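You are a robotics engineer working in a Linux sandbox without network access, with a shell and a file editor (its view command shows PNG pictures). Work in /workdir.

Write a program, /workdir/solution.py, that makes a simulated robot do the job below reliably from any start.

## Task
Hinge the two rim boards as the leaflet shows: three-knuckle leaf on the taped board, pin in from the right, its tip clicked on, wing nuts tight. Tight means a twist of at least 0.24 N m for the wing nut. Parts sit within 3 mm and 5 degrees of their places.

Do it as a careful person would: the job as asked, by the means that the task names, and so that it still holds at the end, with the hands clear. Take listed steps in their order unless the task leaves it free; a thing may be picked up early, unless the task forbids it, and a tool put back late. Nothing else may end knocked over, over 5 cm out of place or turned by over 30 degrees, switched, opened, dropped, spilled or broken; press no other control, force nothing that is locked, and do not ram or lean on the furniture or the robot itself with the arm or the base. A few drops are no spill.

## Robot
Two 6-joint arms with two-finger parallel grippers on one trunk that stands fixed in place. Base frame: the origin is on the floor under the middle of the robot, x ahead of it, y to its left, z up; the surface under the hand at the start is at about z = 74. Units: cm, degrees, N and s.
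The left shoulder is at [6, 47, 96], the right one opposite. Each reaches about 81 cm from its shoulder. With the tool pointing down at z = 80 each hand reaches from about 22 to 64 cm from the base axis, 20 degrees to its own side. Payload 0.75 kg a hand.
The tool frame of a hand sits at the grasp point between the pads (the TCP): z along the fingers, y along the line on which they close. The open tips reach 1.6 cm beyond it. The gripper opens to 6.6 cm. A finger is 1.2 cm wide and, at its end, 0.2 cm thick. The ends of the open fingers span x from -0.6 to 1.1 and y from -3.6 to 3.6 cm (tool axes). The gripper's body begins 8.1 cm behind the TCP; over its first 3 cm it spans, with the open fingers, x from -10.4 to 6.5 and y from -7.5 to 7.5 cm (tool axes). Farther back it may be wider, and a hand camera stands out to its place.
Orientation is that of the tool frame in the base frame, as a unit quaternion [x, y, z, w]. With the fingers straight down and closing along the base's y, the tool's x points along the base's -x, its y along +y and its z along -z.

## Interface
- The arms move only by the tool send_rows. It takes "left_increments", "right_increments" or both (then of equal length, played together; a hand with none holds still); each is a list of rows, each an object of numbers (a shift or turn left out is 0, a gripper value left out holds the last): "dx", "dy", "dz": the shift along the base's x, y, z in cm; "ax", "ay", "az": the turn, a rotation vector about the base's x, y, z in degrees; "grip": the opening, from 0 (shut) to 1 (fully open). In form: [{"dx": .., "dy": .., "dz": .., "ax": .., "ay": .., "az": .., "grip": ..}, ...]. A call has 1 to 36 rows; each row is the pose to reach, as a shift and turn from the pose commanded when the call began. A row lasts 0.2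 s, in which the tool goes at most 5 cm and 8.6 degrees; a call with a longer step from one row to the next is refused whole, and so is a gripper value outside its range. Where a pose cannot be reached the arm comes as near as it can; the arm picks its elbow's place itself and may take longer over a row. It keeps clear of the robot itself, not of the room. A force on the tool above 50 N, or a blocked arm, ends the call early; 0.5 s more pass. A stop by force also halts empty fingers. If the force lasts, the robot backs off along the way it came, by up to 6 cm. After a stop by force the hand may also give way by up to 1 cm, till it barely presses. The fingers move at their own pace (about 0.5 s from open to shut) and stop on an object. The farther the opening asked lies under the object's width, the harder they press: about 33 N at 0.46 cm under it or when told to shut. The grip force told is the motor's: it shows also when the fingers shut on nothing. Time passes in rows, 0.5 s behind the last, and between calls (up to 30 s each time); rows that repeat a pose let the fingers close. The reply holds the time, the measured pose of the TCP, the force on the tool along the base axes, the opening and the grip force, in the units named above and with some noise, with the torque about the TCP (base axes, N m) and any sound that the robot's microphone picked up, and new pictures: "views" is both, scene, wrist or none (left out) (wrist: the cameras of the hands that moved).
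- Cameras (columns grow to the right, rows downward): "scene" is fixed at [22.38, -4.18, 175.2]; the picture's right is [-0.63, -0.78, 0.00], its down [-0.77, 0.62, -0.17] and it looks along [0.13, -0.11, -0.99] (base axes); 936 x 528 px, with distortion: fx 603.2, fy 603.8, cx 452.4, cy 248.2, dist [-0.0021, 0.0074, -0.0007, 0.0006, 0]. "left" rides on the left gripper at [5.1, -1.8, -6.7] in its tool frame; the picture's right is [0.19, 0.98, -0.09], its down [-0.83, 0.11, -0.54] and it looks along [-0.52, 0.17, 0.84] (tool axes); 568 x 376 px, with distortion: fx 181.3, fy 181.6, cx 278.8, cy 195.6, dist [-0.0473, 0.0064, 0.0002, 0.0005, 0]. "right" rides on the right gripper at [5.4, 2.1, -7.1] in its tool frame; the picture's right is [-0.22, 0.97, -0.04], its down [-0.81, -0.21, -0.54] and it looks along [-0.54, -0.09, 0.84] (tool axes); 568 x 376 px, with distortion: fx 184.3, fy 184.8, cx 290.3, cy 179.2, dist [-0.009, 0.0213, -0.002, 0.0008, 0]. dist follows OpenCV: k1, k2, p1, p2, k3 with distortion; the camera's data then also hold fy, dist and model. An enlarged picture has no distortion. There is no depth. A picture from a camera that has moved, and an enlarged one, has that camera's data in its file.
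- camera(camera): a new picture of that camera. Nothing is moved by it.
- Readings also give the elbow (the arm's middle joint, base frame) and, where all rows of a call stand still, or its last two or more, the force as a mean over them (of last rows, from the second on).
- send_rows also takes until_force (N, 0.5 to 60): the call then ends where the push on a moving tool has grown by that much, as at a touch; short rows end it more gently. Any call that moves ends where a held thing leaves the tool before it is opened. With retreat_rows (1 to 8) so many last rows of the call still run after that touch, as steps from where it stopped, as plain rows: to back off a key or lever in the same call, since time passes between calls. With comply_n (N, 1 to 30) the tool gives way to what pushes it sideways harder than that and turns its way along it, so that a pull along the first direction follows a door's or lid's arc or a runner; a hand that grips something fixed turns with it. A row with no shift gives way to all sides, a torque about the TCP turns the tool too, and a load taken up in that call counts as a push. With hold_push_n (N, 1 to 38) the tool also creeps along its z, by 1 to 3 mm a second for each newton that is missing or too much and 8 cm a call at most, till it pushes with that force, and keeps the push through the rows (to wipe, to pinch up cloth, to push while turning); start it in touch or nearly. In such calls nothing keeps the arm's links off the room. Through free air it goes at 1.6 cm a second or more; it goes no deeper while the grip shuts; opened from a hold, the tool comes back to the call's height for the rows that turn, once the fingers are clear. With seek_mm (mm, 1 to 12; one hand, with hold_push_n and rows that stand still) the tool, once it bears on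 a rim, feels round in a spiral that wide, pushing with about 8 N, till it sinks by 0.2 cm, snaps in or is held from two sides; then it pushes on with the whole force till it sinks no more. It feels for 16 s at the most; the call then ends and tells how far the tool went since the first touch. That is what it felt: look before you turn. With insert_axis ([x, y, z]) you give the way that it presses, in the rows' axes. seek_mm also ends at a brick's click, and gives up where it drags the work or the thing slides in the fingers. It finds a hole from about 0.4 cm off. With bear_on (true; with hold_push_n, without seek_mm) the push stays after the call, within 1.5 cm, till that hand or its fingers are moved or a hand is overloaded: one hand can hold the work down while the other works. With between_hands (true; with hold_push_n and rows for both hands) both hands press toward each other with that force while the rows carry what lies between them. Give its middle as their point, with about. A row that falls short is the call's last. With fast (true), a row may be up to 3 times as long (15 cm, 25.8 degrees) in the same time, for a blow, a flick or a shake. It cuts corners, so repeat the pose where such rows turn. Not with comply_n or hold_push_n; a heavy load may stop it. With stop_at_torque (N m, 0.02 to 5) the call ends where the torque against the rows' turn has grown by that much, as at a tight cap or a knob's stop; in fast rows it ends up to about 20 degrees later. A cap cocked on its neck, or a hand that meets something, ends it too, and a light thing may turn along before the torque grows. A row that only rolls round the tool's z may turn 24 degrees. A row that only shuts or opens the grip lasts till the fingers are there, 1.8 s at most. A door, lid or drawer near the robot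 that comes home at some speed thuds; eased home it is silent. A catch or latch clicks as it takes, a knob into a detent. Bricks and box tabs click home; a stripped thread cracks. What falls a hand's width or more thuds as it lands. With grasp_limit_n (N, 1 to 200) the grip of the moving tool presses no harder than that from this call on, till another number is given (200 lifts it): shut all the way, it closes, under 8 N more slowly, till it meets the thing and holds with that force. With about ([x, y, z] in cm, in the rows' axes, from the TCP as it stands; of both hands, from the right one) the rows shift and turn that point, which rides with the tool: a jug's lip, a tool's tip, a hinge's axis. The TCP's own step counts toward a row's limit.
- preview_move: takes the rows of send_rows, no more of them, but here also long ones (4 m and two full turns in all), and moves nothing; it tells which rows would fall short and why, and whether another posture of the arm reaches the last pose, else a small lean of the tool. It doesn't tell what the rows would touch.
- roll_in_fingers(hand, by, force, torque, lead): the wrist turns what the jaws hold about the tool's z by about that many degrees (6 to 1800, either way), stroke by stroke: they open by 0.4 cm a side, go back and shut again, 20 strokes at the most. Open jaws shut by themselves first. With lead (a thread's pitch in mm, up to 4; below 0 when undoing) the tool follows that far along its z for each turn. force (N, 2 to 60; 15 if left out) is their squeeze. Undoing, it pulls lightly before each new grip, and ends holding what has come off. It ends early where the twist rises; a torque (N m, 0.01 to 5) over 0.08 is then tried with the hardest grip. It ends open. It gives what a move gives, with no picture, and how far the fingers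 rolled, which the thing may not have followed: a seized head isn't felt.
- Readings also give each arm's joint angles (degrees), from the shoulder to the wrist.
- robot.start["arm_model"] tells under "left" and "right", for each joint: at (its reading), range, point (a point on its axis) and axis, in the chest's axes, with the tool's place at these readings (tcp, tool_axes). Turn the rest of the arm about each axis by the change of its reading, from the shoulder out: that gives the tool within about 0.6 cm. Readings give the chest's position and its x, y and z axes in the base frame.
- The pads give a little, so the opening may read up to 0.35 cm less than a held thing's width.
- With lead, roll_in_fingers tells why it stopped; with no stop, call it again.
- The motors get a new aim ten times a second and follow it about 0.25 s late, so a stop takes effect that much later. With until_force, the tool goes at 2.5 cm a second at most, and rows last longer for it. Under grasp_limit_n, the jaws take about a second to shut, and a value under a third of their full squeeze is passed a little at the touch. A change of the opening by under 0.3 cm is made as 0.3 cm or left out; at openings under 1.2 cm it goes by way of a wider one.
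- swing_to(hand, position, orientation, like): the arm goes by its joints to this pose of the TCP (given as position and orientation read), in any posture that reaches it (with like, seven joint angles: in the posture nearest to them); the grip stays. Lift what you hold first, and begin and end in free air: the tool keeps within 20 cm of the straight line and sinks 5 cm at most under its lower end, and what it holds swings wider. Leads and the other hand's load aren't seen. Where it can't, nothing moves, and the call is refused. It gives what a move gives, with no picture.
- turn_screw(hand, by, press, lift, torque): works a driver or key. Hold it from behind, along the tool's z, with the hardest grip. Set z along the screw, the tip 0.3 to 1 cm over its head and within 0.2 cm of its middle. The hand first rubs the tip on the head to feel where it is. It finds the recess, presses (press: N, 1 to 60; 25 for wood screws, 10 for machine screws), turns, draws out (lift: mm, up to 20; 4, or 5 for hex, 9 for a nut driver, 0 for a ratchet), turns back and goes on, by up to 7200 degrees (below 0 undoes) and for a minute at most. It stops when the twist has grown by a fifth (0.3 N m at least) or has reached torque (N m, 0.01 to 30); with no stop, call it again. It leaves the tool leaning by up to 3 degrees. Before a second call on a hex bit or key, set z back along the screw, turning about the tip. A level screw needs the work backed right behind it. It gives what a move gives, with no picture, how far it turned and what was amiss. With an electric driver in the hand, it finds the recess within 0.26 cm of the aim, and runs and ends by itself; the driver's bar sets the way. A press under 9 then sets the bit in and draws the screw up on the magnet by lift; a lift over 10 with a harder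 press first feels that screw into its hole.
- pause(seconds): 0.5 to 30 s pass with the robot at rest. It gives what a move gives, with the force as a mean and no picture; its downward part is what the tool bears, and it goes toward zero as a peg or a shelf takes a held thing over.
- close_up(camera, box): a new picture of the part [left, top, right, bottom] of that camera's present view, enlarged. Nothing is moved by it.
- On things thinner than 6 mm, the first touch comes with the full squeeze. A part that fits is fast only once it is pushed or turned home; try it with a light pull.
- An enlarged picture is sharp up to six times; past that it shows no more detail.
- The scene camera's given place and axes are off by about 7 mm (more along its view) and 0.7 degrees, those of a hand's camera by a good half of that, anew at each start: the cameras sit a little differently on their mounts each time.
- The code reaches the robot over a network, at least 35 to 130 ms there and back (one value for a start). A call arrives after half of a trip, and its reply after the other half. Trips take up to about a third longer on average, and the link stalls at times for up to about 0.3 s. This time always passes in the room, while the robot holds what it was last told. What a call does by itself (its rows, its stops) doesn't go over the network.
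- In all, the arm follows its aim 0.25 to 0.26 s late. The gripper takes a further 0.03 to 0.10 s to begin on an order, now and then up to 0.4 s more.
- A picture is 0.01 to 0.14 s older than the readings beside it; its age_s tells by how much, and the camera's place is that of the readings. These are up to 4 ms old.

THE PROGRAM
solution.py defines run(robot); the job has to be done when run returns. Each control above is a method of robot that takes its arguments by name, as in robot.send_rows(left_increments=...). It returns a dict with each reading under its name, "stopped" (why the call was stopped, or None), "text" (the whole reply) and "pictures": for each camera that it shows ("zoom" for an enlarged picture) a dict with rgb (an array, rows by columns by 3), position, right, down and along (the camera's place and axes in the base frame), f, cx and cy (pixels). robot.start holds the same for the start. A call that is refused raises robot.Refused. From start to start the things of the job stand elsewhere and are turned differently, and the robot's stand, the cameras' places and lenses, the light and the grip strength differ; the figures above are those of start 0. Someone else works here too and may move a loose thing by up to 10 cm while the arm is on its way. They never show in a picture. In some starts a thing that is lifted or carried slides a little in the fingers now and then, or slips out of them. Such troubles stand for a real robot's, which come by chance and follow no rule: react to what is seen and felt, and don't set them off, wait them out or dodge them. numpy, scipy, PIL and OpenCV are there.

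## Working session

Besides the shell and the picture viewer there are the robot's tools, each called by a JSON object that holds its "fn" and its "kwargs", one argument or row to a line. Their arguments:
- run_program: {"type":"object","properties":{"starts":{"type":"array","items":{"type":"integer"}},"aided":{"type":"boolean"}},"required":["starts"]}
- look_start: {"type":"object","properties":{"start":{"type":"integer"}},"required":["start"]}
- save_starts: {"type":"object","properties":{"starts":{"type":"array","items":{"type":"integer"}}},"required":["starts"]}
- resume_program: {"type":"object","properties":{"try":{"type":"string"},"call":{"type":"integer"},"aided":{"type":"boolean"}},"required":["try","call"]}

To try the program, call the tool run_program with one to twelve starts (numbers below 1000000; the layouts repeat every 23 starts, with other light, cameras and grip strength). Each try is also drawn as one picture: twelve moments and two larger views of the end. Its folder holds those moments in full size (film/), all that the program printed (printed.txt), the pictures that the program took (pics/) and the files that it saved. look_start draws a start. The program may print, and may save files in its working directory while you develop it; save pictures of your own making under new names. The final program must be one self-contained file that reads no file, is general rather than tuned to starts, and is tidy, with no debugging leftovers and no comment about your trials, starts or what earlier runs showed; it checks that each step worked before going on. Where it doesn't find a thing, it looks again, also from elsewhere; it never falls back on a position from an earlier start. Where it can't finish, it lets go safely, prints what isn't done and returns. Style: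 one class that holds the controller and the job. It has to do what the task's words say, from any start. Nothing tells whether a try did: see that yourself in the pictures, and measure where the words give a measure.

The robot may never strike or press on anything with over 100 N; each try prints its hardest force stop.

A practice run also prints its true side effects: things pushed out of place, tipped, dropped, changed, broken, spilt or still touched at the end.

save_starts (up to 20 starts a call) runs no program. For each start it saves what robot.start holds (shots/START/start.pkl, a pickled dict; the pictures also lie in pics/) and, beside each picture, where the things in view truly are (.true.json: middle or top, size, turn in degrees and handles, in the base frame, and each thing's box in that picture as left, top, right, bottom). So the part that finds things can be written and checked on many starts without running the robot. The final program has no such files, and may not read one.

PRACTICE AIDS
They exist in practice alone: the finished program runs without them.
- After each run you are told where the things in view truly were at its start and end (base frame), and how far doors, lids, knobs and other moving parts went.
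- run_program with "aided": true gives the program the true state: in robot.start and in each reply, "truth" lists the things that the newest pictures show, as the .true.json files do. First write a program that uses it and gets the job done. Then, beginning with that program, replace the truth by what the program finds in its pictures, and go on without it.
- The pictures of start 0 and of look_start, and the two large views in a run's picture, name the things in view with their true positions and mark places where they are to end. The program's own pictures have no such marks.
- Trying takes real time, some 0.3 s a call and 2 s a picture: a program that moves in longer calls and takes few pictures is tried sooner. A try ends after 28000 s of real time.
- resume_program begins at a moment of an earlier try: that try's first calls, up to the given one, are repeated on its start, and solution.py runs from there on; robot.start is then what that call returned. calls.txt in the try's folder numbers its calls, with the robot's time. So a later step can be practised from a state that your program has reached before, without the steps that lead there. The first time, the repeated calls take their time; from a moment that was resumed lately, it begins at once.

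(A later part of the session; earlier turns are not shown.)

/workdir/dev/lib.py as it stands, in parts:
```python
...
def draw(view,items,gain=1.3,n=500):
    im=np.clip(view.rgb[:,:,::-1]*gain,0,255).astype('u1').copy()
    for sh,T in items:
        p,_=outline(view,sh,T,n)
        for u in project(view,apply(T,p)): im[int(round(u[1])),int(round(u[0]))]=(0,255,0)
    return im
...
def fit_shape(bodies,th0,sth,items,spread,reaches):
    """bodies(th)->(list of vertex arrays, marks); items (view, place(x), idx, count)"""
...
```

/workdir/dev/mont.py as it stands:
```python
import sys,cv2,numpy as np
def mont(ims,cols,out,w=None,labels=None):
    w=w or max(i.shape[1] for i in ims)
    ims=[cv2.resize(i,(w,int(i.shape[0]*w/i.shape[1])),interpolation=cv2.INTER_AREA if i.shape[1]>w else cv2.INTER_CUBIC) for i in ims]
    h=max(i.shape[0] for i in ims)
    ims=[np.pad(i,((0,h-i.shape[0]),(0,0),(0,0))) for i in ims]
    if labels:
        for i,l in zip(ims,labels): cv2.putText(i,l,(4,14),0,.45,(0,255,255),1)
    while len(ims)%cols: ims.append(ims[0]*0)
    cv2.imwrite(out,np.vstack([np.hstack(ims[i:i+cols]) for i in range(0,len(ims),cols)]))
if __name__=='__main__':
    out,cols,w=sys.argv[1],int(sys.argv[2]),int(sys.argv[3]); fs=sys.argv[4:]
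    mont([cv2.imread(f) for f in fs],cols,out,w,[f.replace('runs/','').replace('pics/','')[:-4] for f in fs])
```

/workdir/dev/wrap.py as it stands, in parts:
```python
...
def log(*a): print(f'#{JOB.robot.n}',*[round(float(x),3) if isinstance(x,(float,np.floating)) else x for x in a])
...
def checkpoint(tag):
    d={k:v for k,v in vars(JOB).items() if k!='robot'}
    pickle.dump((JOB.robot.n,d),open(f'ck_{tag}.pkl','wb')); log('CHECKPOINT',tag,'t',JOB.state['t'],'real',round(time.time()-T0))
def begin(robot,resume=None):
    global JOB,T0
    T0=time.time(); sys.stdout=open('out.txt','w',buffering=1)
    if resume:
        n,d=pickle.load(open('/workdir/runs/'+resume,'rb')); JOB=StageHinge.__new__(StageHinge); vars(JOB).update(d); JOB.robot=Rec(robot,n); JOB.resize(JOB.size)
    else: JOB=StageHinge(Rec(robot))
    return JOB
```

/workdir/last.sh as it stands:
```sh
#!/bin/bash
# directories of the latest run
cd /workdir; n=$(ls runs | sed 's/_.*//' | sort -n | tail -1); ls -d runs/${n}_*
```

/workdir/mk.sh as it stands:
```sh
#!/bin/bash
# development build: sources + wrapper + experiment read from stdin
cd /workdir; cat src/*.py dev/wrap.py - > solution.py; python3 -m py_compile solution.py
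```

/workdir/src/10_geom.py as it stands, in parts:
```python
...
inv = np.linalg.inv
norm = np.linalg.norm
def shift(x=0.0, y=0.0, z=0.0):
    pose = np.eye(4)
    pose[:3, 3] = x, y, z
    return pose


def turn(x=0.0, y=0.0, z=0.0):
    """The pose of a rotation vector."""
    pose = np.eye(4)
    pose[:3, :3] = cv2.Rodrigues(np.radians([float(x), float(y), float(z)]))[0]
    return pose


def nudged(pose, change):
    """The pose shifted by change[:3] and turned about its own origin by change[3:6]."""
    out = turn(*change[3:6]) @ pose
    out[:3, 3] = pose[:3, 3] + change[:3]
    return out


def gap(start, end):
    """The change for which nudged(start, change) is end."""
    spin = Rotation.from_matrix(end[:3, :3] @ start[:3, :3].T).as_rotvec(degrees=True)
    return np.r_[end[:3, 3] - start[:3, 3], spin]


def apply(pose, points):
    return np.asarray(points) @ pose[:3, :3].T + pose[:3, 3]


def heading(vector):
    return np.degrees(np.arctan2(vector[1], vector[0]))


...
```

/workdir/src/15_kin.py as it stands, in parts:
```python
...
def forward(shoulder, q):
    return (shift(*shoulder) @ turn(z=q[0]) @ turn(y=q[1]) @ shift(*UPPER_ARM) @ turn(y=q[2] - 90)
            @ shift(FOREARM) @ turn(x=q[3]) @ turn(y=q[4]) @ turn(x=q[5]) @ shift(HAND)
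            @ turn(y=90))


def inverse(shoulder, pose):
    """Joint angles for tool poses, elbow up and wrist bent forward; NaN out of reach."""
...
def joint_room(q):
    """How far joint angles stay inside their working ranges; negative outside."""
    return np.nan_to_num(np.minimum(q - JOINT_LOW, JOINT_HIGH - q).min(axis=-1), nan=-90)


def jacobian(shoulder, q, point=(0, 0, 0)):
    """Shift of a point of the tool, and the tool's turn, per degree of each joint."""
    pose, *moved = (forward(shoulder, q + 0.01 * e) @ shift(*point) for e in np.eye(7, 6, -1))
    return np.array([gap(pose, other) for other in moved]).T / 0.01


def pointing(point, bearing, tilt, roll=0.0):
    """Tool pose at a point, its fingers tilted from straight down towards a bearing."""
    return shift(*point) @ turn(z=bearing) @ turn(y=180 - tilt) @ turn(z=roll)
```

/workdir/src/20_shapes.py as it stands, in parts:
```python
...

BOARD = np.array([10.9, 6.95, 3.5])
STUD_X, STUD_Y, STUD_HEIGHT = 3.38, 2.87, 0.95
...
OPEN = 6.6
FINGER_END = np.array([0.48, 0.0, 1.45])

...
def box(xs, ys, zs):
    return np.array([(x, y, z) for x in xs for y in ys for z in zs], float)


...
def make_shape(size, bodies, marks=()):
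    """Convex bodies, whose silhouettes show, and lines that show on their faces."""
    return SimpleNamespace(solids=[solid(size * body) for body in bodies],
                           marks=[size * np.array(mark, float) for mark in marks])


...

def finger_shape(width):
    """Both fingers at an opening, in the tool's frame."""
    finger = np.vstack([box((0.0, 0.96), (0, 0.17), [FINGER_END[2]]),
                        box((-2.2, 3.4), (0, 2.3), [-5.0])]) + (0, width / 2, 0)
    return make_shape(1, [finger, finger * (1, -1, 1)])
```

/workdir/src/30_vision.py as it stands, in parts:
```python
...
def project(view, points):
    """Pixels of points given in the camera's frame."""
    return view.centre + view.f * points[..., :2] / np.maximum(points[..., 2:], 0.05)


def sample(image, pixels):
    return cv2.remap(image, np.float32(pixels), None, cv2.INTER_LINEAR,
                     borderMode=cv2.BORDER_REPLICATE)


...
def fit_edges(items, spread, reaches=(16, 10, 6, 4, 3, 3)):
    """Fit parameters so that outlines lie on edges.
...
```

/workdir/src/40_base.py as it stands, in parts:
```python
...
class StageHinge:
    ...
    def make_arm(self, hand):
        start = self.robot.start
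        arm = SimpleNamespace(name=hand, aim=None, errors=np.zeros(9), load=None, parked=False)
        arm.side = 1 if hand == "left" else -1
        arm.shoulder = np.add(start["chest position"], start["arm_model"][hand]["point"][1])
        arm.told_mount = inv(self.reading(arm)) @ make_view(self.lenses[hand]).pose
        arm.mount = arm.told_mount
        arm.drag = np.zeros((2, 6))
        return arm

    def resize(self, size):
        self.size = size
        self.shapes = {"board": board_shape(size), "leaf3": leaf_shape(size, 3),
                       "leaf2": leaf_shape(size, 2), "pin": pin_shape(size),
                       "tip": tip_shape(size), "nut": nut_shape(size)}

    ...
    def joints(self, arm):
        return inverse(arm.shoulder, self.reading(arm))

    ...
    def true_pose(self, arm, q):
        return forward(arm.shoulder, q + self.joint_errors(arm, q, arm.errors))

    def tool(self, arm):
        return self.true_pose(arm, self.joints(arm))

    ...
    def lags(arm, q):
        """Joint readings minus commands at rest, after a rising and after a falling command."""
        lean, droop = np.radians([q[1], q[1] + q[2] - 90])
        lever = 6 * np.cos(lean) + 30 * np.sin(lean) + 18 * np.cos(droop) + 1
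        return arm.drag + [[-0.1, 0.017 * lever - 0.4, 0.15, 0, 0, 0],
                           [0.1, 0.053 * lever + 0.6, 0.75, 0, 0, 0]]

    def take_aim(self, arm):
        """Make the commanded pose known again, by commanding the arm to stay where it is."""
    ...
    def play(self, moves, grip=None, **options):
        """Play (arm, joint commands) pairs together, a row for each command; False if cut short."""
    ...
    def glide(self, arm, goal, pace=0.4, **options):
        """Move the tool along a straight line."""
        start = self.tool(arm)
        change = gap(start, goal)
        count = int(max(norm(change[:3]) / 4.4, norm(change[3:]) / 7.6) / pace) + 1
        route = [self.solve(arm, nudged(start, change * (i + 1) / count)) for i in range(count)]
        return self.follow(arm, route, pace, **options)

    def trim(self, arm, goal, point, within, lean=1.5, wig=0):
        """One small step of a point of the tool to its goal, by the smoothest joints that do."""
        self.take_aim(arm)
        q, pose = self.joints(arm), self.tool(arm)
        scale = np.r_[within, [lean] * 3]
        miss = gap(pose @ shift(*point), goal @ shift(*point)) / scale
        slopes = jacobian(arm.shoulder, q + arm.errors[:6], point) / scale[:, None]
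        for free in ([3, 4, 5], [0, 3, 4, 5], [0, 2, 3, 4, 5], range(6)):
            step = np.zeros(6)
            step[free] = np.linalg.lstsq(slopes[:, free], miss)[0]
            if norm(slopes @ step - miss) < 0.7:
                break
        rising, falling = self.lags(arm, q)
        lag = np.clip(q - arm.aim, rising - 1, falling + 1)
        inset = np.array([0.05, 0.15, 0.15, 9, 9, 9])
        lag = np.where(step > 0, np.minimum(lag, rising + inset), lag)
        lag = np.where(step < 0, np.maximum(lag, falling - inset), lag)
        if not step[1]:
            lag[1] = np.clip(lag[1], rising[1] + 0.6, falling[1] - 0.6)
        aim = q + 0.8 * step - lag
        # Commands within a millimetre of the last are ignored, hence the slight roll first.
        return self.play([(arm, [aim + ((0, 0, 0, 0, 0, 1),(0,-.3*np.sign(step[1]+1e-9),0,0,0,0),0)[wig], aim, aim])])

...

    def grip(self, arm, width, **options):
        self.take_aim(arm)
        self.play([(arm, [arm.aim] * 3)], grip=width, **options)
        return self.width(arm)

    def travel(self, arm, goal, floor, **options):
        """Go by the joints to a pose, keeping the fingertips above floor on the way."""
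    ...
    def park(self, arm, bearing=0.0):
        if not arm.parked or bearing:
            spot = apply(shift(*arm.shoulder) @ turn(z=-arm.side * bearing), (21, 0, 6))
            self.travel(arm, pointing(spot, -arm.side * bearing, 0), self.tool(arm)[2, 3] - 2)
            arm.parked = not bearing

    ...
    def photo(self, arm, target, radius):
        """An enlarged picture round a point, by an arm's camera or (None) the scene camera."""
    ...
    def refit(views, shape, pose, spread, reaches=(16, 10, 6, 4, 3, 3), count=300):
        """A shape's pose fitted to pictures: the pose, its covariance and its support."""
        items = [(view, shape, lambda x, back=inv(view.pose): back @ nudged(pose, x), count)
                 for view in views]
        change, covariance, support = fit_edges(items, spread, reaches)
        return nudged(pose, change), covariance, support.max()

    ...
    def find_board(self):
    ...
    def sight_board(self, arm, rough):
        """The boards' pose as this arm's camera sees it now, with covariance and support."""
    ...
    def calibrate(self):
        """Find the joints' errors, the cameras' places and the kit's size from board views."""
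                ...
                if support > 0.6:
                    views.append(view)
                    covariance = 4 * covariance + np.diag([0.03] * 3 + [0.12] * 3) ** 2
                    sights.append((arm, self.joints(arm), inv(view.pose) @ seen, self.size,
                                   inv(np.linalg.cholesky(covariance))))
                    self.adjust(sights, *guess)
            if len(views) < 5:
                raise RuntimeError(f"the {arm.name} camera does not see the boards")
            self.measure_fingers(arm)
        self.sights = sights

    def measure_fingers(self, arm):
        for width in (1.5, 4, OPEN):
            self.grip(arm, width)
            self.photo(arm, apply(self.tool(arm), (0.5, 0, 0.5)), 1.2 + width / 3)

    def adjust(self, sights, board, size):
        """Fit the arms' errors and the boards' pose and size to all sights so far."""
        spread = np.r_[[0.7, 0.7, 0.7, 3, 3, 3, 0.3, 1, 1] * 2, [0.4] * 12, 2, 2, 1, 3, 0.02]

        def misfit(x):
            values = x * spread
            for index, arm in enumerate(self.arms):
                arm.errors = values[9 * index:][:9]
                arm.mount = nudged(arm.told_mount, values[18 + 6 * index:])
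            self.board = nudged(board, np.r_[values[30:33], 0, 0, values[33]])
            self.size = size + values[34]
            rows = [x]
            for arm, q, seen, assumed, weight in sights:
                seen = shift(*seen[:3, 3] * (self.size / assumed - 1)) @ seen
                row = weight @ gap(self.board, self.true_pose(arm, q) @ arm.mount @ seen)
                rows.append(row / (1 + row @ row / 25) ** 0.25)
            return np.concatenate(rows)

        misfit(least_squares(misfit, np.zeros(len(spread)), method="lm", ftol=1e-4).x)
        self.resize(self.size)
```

View /workdir/dev/a.png

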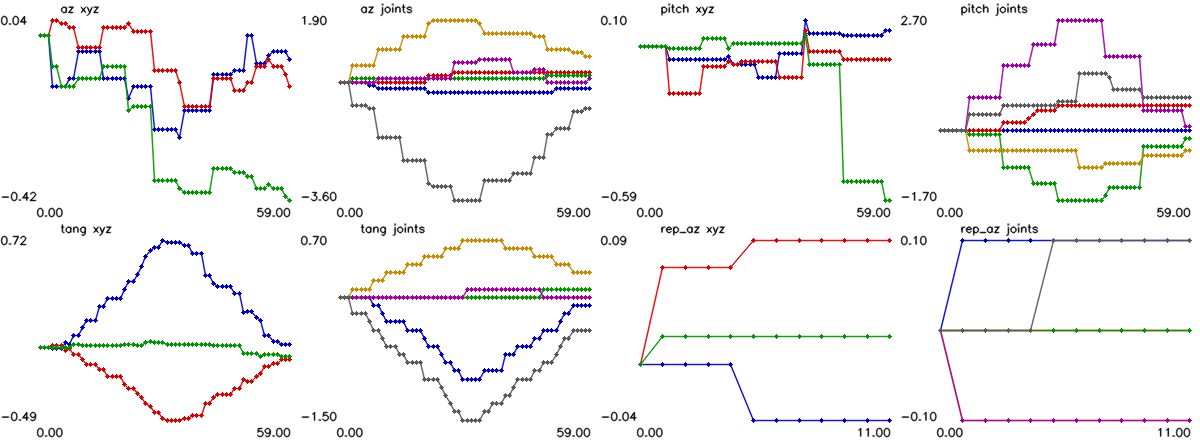

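```bash
cd /workdir && python3 - <<'E'
s=open('src/40_base.py').read()
a=s.index('    def trim(self'); b=s.index('    def grip(')
s=s[:a]+'''    def trim(self, arm, miss, point, within):
        """Shift a point of the tool a little, while the sticky shoulder stays where it is.

        Commanded turns are followed in coarse steps, so the command only shifts: the turn
        that the other joints make is taken back inside the shoulder's friction band.
        """
        self.take_aim(arm)
        q = self.joints(arm)
        rising, falling = self.lags(arm, q)
        lag, slopes = q - arm.aim, jacobian(arm.shoulder, arm.aim)
        truly = jacobian(arm.shoulder, q + arm.errors[:6], point)[:3] * [1, 0, 1, 1, 1, 1]
        system = np.vstack([truly / np.c_[list(within)], 1e3 * slopes[3:]])
        for free in ([0, 1, 3, 4, 5], range(6)):
            step, slack = np.zeros(6), np.zeros(6)
            step[free] = np.linalg.lstsq(system[:, free], np.r_[0.8 * miss / within, 0, 0, 0])[0]
            if norm((truly @ step - 0.8 * miss) / within) < 0.6:
                break
        for joint, least in ((0, 0.02), (2, 0.05)):
            if abs(step[joint]) > least:
                way = np.sign(step[joint])
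                edge = rising[joint] if way > 0 else falling[joint]
                slack[joint] = 0.6 * way * max(0, way * (lag[joint] - edge))
        step[free] -= np.linalg.lstsq(system[:, free], np.r_[0, 0, 0, system[3:] @ slack])[0]
        aim = inverse(arm.shoulder, shift(*slopes[:3] @ (step + slack))
                      @ forward(arm.shoulder, arm.aim))
        if not rising[1] + 0.25 < q[1] - aim[1] < falling[1] - 0.25:
            aim = arm.aim + step + slack
            aim[1] = q[1] - (rising[1] + falling[1]) / 2
        return self.play([(arm, [aim] * 2)])

    def settle(self, arm, target, point=FINGER_END, within=(0.05, 0.05, 0.2), tries=20):
        """Bring a point of the tool to within so much of a target, along each axis."""
        for i in range(tries):
            miss = target - apply(self.tool(arm), point)
            if norm(miss / within) < 1:
                return i
            self.trim(arm, miss * min(1, 0.6 / norm(miss)), point, within)
        return tries

'''+s[b:]
open('src/40_base.py','w').write(s)
E
./mk.sh <<'E'
def run(robot):
    j=begin(robot,'011_start2/ck_cal.pkl'); a=j.right; rng=np.random.default_rng(0)
    for b in j.arms: b.drag=np.zeros((2,6))
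    for k in range(14):
        while True:
            p=np.array([rng.uniform(40,55),a.side*rng.uniform(-8,20),rng.uniform(85,87)])
            g=pointing(p,heading(p-a.shoulder)+rng.uniform(-40,40),rng.uniform(0,40),rng.uniform(-160,160))
            if joint_room(inverse(a.shoulder,shift(z=3)@g))>2: break
        j.travel(a,shift(z=3)@g,86); j.glide(a,g); t=apply(g,FINGER_END)
        e=lambda: np.round(100*(apply(j.tool(a),FINGER_END)-t)).astype(int)
        r=[e(),j.settle(a,t,within=(.04,.04,.2))]
        for i in range(4):
            t[2]-=.15; j.trim(a,-e()/100,FINGER_END,(.04,.04,.1)); r+=[e()]
        r+=[j.settle(a,t,within=(.1,.04,.04)),gap(g,j.tool(a))[3:]]
        log(*r)
E
```

```text
(no output)
```

{"fn": "resume_program", "kwargs": {
  "try": "011_start2",
  "call": 67
}}

```text
start 2: the program ran to its end; ended at 434 s after 203 calls; force stops 0; side effects: none; picture: runs/019_start2/film.png
truly, at the start (base frame, cm): three-knuckle stage hinge leaf middle [36.2, 27.8, 77.1], turned -88.0 degrees; two-knuckle stage hinge leaf middle [48.0, 29.9, 77.1], turned 164.0 degrees; ball-head pin middle [29.4, -0.1, 76.1], turned -21.0 degrees; pin tip middle [26.1, 17.3, 75.3], turned -171.0 degrees; wing nut middle [37.9, -1.4, 75.1], turned -22.0 degrees; wing nut middle [35.2, -9.8, 75.1], turned 27.0 degrees; wing nut middle [55.5, 1.5, 75.1], turned -161.0 degrees; wing nut middle [50.6, -6.1, 75.1], turned 97.0 degrees; pin rest middle [29.3, -0.3, 75.5], turned -111.0 degrees; leaf rest middle [41.6, 29.2, 75.4], turned -80.0 degrees; cross screwdriver middle [31.7, 43.7, 76.0], turned -19.0 degrees; cross-head screw middle [38.7, 50.2, 76.5], turned -63.0 degrees; cross-head screw middle [41.9, 51.9, 76.5], turned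 -63.0 degrees; cross-head screw middle [45.2, 53.6, 76.5], turned -63.0 degrees; screw block middle [43.6, 52.7, 75.5], turned -63.0 degrees; cross-head screw middle [48.4, 55.2, 76.5], turned -63.0 degrees
truly, at the end (base frame, cm): three-knuckle stage hinge leaf middle [36.2, 27.8, 77.1], turned -88.0 degrees; two-knuckle stage hinge leaf middle [48.0, 29.9, 77.1], turned 164.0 degrees; ball-head pin middle [29.4, -0.1, 76.1], turned -21.0 degrees; pin tip middle [26.1, 17.3, 75.3], turned -171.0 degrees; wing nut middle [37.9, -1.4, 75.1], turned -22.0 degrees; wing nut middle [35.2, -9.8, 75.1], turned 27.0 degrees; wing nut middle [55.5, 1.5, 75.1], turned -161.0 degrees; wing nut middle [50.6, -6.1, 75.1], turned 97.0 degrees; pin rest middle [29.3, -0.3, 75.5], turned -111.0 degrees; cross screwdriver middle [31.7, 43.7, 76.0], turned -19.0 degrees; cross-head screw middle [38.7, 50.2, 76.5], turned -63.0 degrees; cross-head screw middle [41.9, 51.9, 76.5], turned -63.0 degrees; leaflet middle [72.1, 11.1, 87.9], turned -89.0 degrees; cross-head screw middle [45.2, 53.6, 76.5], turned -63.0 degrees; screw block middle [43.6, 52.7, 75.5], turned -63.0 degrees; wedge middle [23.5, 64.8, 75.4], turned 26.0 degrees
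```

```bash
cd /workdir && cat $(./last.sh)/out.txt | tr -s ' '
```

```text
#82 [ 6 -1 9] 3 [-6 -4 -4] [ 2 -1 4] [ 8 1 13] [1 4 9] 5 [ 1.2 -1.97 0.2 ]
#90 [-1 11 8] 1 [-1 -1 14] [-6 -8 -1] [ 1 -8 -9] [ 4 -6 -6] 1 [ 1.21 -0.66 -0.33]
#104 [-13 0 2] 5 [ 8 14 30] [2 5 9] [-5 -4 -7] [-5 -3 -6] 3 [ 0.62 -0.74 0.26]
#113 [-4 -7 11] 1 [-6 2 11] [ 2 6 13] [-1 -1 -6] [ 6 0 10] 2 [ 0.39 -0.48 -0.01]
#130 [-5 -2 -1] 1 [-11 3 -2] [ 6 -6 2] [ -2 -13 -10] [-12 -10 -12] 10 [ 0.71 -1.11 0.04]
#148 [-6 -1 14] 9 [-3 -1 0] [ 1 -4 5] [-8 7 4] [-27 25 1] 3 [ 6.08 -4.21 0.65]
#172 [-14 -8 -4] 2 [-3 -4 -2] [ -6 -10 -17] [-5 -9 -2] [-2 -9 2] 15 [ 0.57 -0.32 -0.13]
#189 [-6 -5 12] 3 [-2 2 7] [ 7 9 11] [ 3 5 13] [2 1 6] 8 [ 0.43 -0.52 -0.01]
#202 [2 1 7] 0 [-1 -5 -2] [ 9 -3 15] [ 9 -10 3] [-2 -4 2] 7 [ 0.77 -3.41 0.05]
#211 [ 6 1 13] 2 [-7 -2 0] [-12 -6 -2] [2 3 5] [-7 -4 -4] 1 [ 0.85 -1.41 0.3 ]
#226 [ 7 -6 10] 4 [ 9 11 23] [-4 -5 1] [ 2 -3 -2] [ -5 -6 -10] 4 [ 0.62 -0.87 -0.01]
#234 [-1 2 2] 0 [-3 7 7] [-2 -3 1] [ 0 -7 -4] [ -2 -10 -2] 1 [ 1.88 -1.09 -0.55]
#253 [-6 -7 -3] 6 [-9 0 -5] [-12 2 -13] [-3 -1 1] [-1 1 13] 7 [ 1.18 -0.57 -0.32]
#270 [ 5 3 15] 2 [ 7 -3 3] [ 2 -6 0] [ 0 -5 6] [ 7 3 17] 9 [ 0.32 -0.38 0.35]
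```

```bash
cd /workdir && cat >> dev/lib.py <<'E'

def load(f):
    d=pickle.load(open(f,'rb')); d['rgb']=np.float32(cv2.imdecode(d['rgb'],1)); return SimpleNamespace(**d)
E
cd dev && python3 - <<'E'
from lib import *
G=[]
for r in (0,2,3,11):
    V=[load(f) for f in sorted(glob.glob(f'../runs/011_start{r}/v/*.pkl'))]
    for i,v in enumerate(V):
        if v.cam!='scene' and v.widths[v.cam=='right']<2: G.append(V[i:i+3])
for g in G:
    for v in g: k=int(v.cam=='right'); v.w=v.widths[k]; v.pose=inv(v.tools[k])@v.pose; v.blockers=[]
pickle.dump(G,open('F.pkl','wb')); print([[v.w for v in g] for g in G])
mont([draw(v,[(finger_shape(v.w),inv(v.pose))],1.8) for g in (G[0],G[3],G[6]) for v in g],3,'a.jpg',500)
E
```

```text
[[1.47, 3.96, 6.57], [1.5, 4.02, 6.6], [1.49, 3.99, 6.6], [1.49, 3.99, 6.6], [1.52, 4.03, 6.6], [1.47, 3.98, 6.58], [1.53, 4.03, 6.59], [1.51, 4.01, 6.59]]
```

View /workdir/dev/a.jpg

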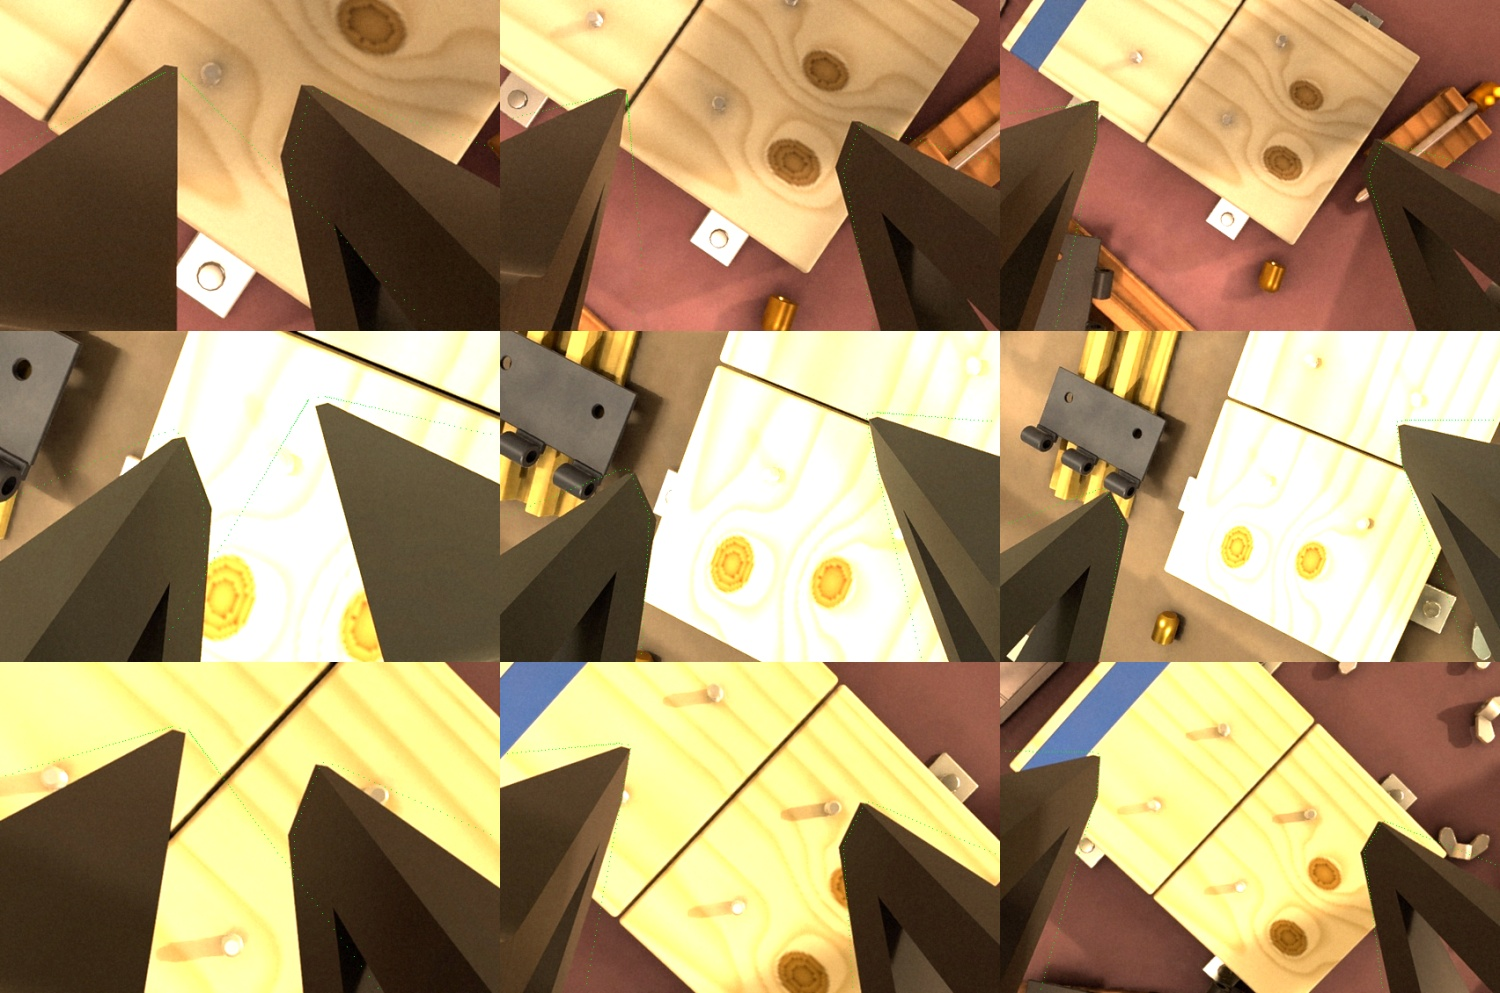

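```bash
cd /workdir/dev && cat > t4.py <<'E'
from lib import *
G=pickle.load(open('F.pkl','rb')); G=[g for i,g in enumerate(G)]
def bodies(t):
    z=t[0]; zb=-5.0
    return [np.array([(t[1],t[3],z),(t[2],t[3],z),(t[1]+t[12],t[4],z),(t[2],t[4],z),(t[5],t[11],zb),(t[6],t[11],zb),(t[7],t[8],zb),(t[9],t[10],zb)])],[]
th0=np.array([1.45,.96,0,0,.17,1.6,-1.6,1.4,2.3,-1,2.3,0,0]); sth=np.array([.2,.2,.2,.05,.05,.5,.5,.5,.5,.3,.3,.2,.03])
def fingers(w): return [shift(y=w/2),np.diag([1,-1,1,1])@shift(y=w/2)]
X=np.zeros((len(G),6))
for rep in range(3):
  items=[]
  for i,g in enumerate(G):
    for v in g:
        for Tf in fingers(v.w): items.append((v,lambda x,i=i,T=v.pose,Tf=Tf:inv(nudged(T,x[6*i:6*i+6]))@Tf,range(6*i,6*i+6),200))
  th0,sd,x=fit_shape(bodies,th0,sth,items,np.tile([.12,.12,.12,.3,.3,.3],len(G)),(50,35,25,16,10,6,4,3,3,3))
  np.set_printoptions(precision=3);print(th0,sd,sep='\n')
print(x.reshape(-1,6))
sh=make_shape(1,*bodies(th0))
mont([draw(items[i][0],[(sh,items[i+k][1](x)) for k in (0,1)],1.5,900) for i in (0,8,16,18,26,34)],3,'a.jpg',450)
E
python3 t4.py
```

```text
[ 1.553  0.842 -0.165 -0.004  0.173  2.548 -2.469  2.132  3.067 -1.     2.3    0.618 -0.016]
[0.043 0.044 0.043 0.002 0.008 0.066 0.05  0.044 0.033 0.3   0.3   0.011 0.012]
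[ 1.566  0.842 -0.162 -0.006  0.178  1.753 -2.563  2.128  3.086 -1.     2.3    0.657 -0.015]
[0.043 0.043 0.043 0.002 0.007 0.083 0.049 0.044 0.034 0.3   0.3   0.01  0.009]
[ 1.566  0.842 -0.168 -0.006  0.178  1.722 -2.565  2.123  3.085 -1.     2.3    0.656 -0.021]
[0.043 0.043 0.043 0.002 0.007 0.083 0.049 0.044 0.034 0.3   0.3   0.01  0.008]
[[-0.038 -0.047 -0.264 -0.12   0.134 -0.32 ]
 [ 0.04  -0.06   0.255 -0.133  0.095 -0.087]
 [ 0.001 -0.072 -0.113 -0.098 -0.007 -0.102]
 [ 0.036 -0.109  0.009 -0.335 -0.03  -0.223]
 [-0.025  0.016 -0.032  0.187  0.017  0.015]
 [-0.    -0.05  -0.035 -0.214 -0.056  0.497]
 [ 0.005  0.037 -0.024  0.026  0.001  0.362]
 [-0.015 -0.043  0.204 -0.13   0.152  0.233]]
```

View /workdir/dev/a.jpg

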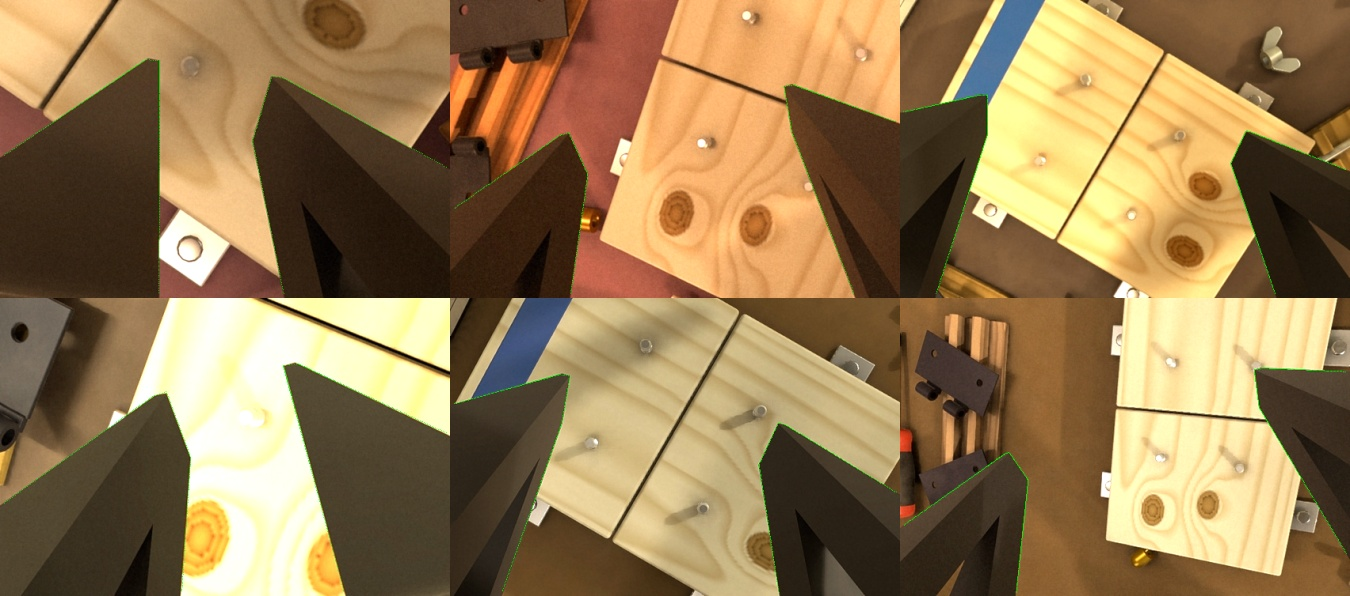

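```bash
cd /workdir && python3 - <<'E'
s=open('src/20_shapes.py').read()
s=s.replace('FINGER_END = np.array([0.48, 0.0, 1.45])','FINGER_END = np.array([0.34, 0.0, 1.57])').replace('6.95, 3.5]','6.95, 3.6]')
a=s.index('def finger_shape')
s=s[:a]+'''def finger_shape(width):
    """Both fingers at an opening, in the tool's frame."""
    root = [(1.72, 0.66, -5), (-2.56, 0.66, -5), (2.12, 3.08, -5), (-2.0, 3.08, -5)]
    finger = np.vstack([box((-0.17, 0.84), (0, 0.18), [FINGER_END[2]]), root]) + (0, width / 2, 0)
    return make_shape(1, [finger, finger * (1, -1, 1)])
'''
open('src/20_shapes.py','w').write(s)
s=open('src/40_base.py').read()
s=s.replace("        arm.drag = np.zeros((2, 6))\n","        arm.drag = np.zeros((2, 6))\n        arm.fingers_seen = None\n")
a=s.index('            self.measure_fingers(arm)\n')
s=s[:a]+'''            self.measure_fingers(arm)
            for _ in range(2):
                misfits = self.adjust(sights, *guess)
                sights = [sight for sight, misfit in zip(sights, misfits) if misfit < 6]
        self.sights = sights

    def measure_fingers(self, arm):
        """Find the fingertips in the hand camera's frame."""
        shots = []
        for width in (1.5, 4, OPEN):
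            shape = finger_shape(self.grip(arm, width))
            view = self.photo(arm, apply(self.tool(arm), (0.5, 0, 0.5)), 1.2 + width / 3)
            view.blockers = []
            shots.append((view, shape))
        best = 0.5
        for mount in (shift(z=z) @ arm.mount for z in (0, -0.3, 0.3)):
            change, _, support = fit_edges(
                [(*shot, lambda x: inv(nudged(mount, x)), 400) for shot in shots],
                [0.2] * 3 + [0.3] * 3, (45, 30, 20, 13, 8, 5, 3, 3))
            if support.mean() > best:
                best = support.mean()
                arm.fingers_seen = apply(inv(nudged(mount, change)), FINGER_END)

    def adjust(self, sights, board, size):
        """Fit the arms' errors and the boards' pose and size; gives each sight's misfit."""
        spread = np.r_[[0.7, 0.7, 0.7, 3, 3, 3, 0.3, 1, 1] * 2, [0.4] * 12, 2, 2, 1, 3, 0.02]

        def misfit(x):
            values = x * spread
            self.board = nudged(board, np.r_[values[30:33], 0, 0, values[33]])
            self.size = size + values[34]
            rows = [x]
            for index, arm in enumerate(self.arms):
                arm.errors = values[9 * index:][:9]
                arm.mount = nudged(arm.told_mount, values[18 + 6 * index:])
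                if arm.fingers_seen is not None:
                    rows.append((apply(arm.mount, arm.fingers_seen) - FINGER_END) / 0.015)
            for arm, q, seen, assumed, weight in sights:
                seen = shift(*seen[:3, 3] * (self.size / assumed - 1)) @ seen
                row = weight @ gap(self.board, self.true_pose(arm, q) @ arm.mount @ seen)
                rows.append(row / (1 + row @ row / 25) ** 0.25)
            return rows

        best = least_squares(lambda x: np.concatenate(misfit(x)), 0 * spread, method="lm", ftol=1e-4)
        rows = misfit(best.x)
        self.resize(self.size)
        return norm(rows[-len(sights):], axis=1)

    # ------------------------------------------------------------ finding the parts

    def survey(self):
        """The table as the scene camera sees it, pieced together into one picture from above."""
        eye = self.scene_pose[:3, 3]
        grain = 0.07
        xs, ys = np.arange(80, 16, -grain), np.arange(50, -58, -grain)
        grid = np.dstack([*np.meshgrid(xs, ys, indexing="ij"), np.full((len(xs), len(ys)), self.table)])
        total, weight = 0, 1e-6
        for spot in box((36, 60), (-40, -16, 8, 32), [self.table]):
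            tile = self.photo(None, spot, 18)
            pixels = project(tile, apply(inv(tile.pose), grid))
            room = np.minimum(pixels, tile.rgb.shape[1::-1] - pixels).min(axis=2, keepdims=True)
            share = np.float32(np.clip(room - 2, 0, 60))
            total, weight = total + share * sample(tile.rgb, pixels), weight + share
        pose = shift(*eye) @ turn(z=-90) @ turn(x=180)
        return SimpleNamespace(rgb=total / weight, f=(eye[2] - self.table) / grain, pose=pose,
                               centre=(grid[0, 0] - eye)[1::-1] / grain, blockers=[])

    def align_scene(self):
        """Correct the scene camera's place, so that it agrees with the hands about the boards."""
        view, seen, _, support = self.sight_board(None, True)
        if support > 0.45:
            seen = self.refit([view], self.shapes["board"], shift(*seen[:3, 3])
                              @ turn(z=heading(seen[:, 0])), [1, 1, 1, 0.01, 0.01, 1])[0]
            self.scene_pose = self.board @ inv(seen) @ self.scene_pose

    @property
    def table(self):
        return self.board[2, 3] - BOARD[2] * self.size
'''
open('src/40_base.py','w').write(s)
E
./mk.sh <<'E'
def run(robot):
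    j=begin(robot)
    j.find_board(); j.calibrate(); log(j.board[:3,3],heading(j.board[:,0]),j.size,len(j.sights))
    for a in j.arms: log(a.errors,gap(a.told_mount,a.mount),a.drag[:,:3].ravel(),a.fingers_seen is not None)
    E=np.array([gap(j.board,j.true_pose(a,q)@a.mount@shift(*seen[:3,3]*(j.size/s-1))@seen) for a,q,seen,s,w in j.sights]); log('rms',E.std(0),'max',np.abs(E).max(0))
    for a in j.arms: j.park(a)
    p=j.scene_pose; j.align_scene(); log('scene',gap(p,j.scene_pose)); v=j.survey(); v.rgb=v.rgb.astype('u1')
    j.robot.camera(camera='scene'); tr=j.robot.truth
    log('table',j.table,[t['foot_top_z'][0] for t in tr if 'rest' in t['name']],[t['size'] for t in tr if 'ball' in t['name']])
    pickle.dump((v,j.board,j.size,tr),open('survey.pkl','wb')); j.truth=tr
    checkpoint('cal')
E
```

```text
(no output)
```

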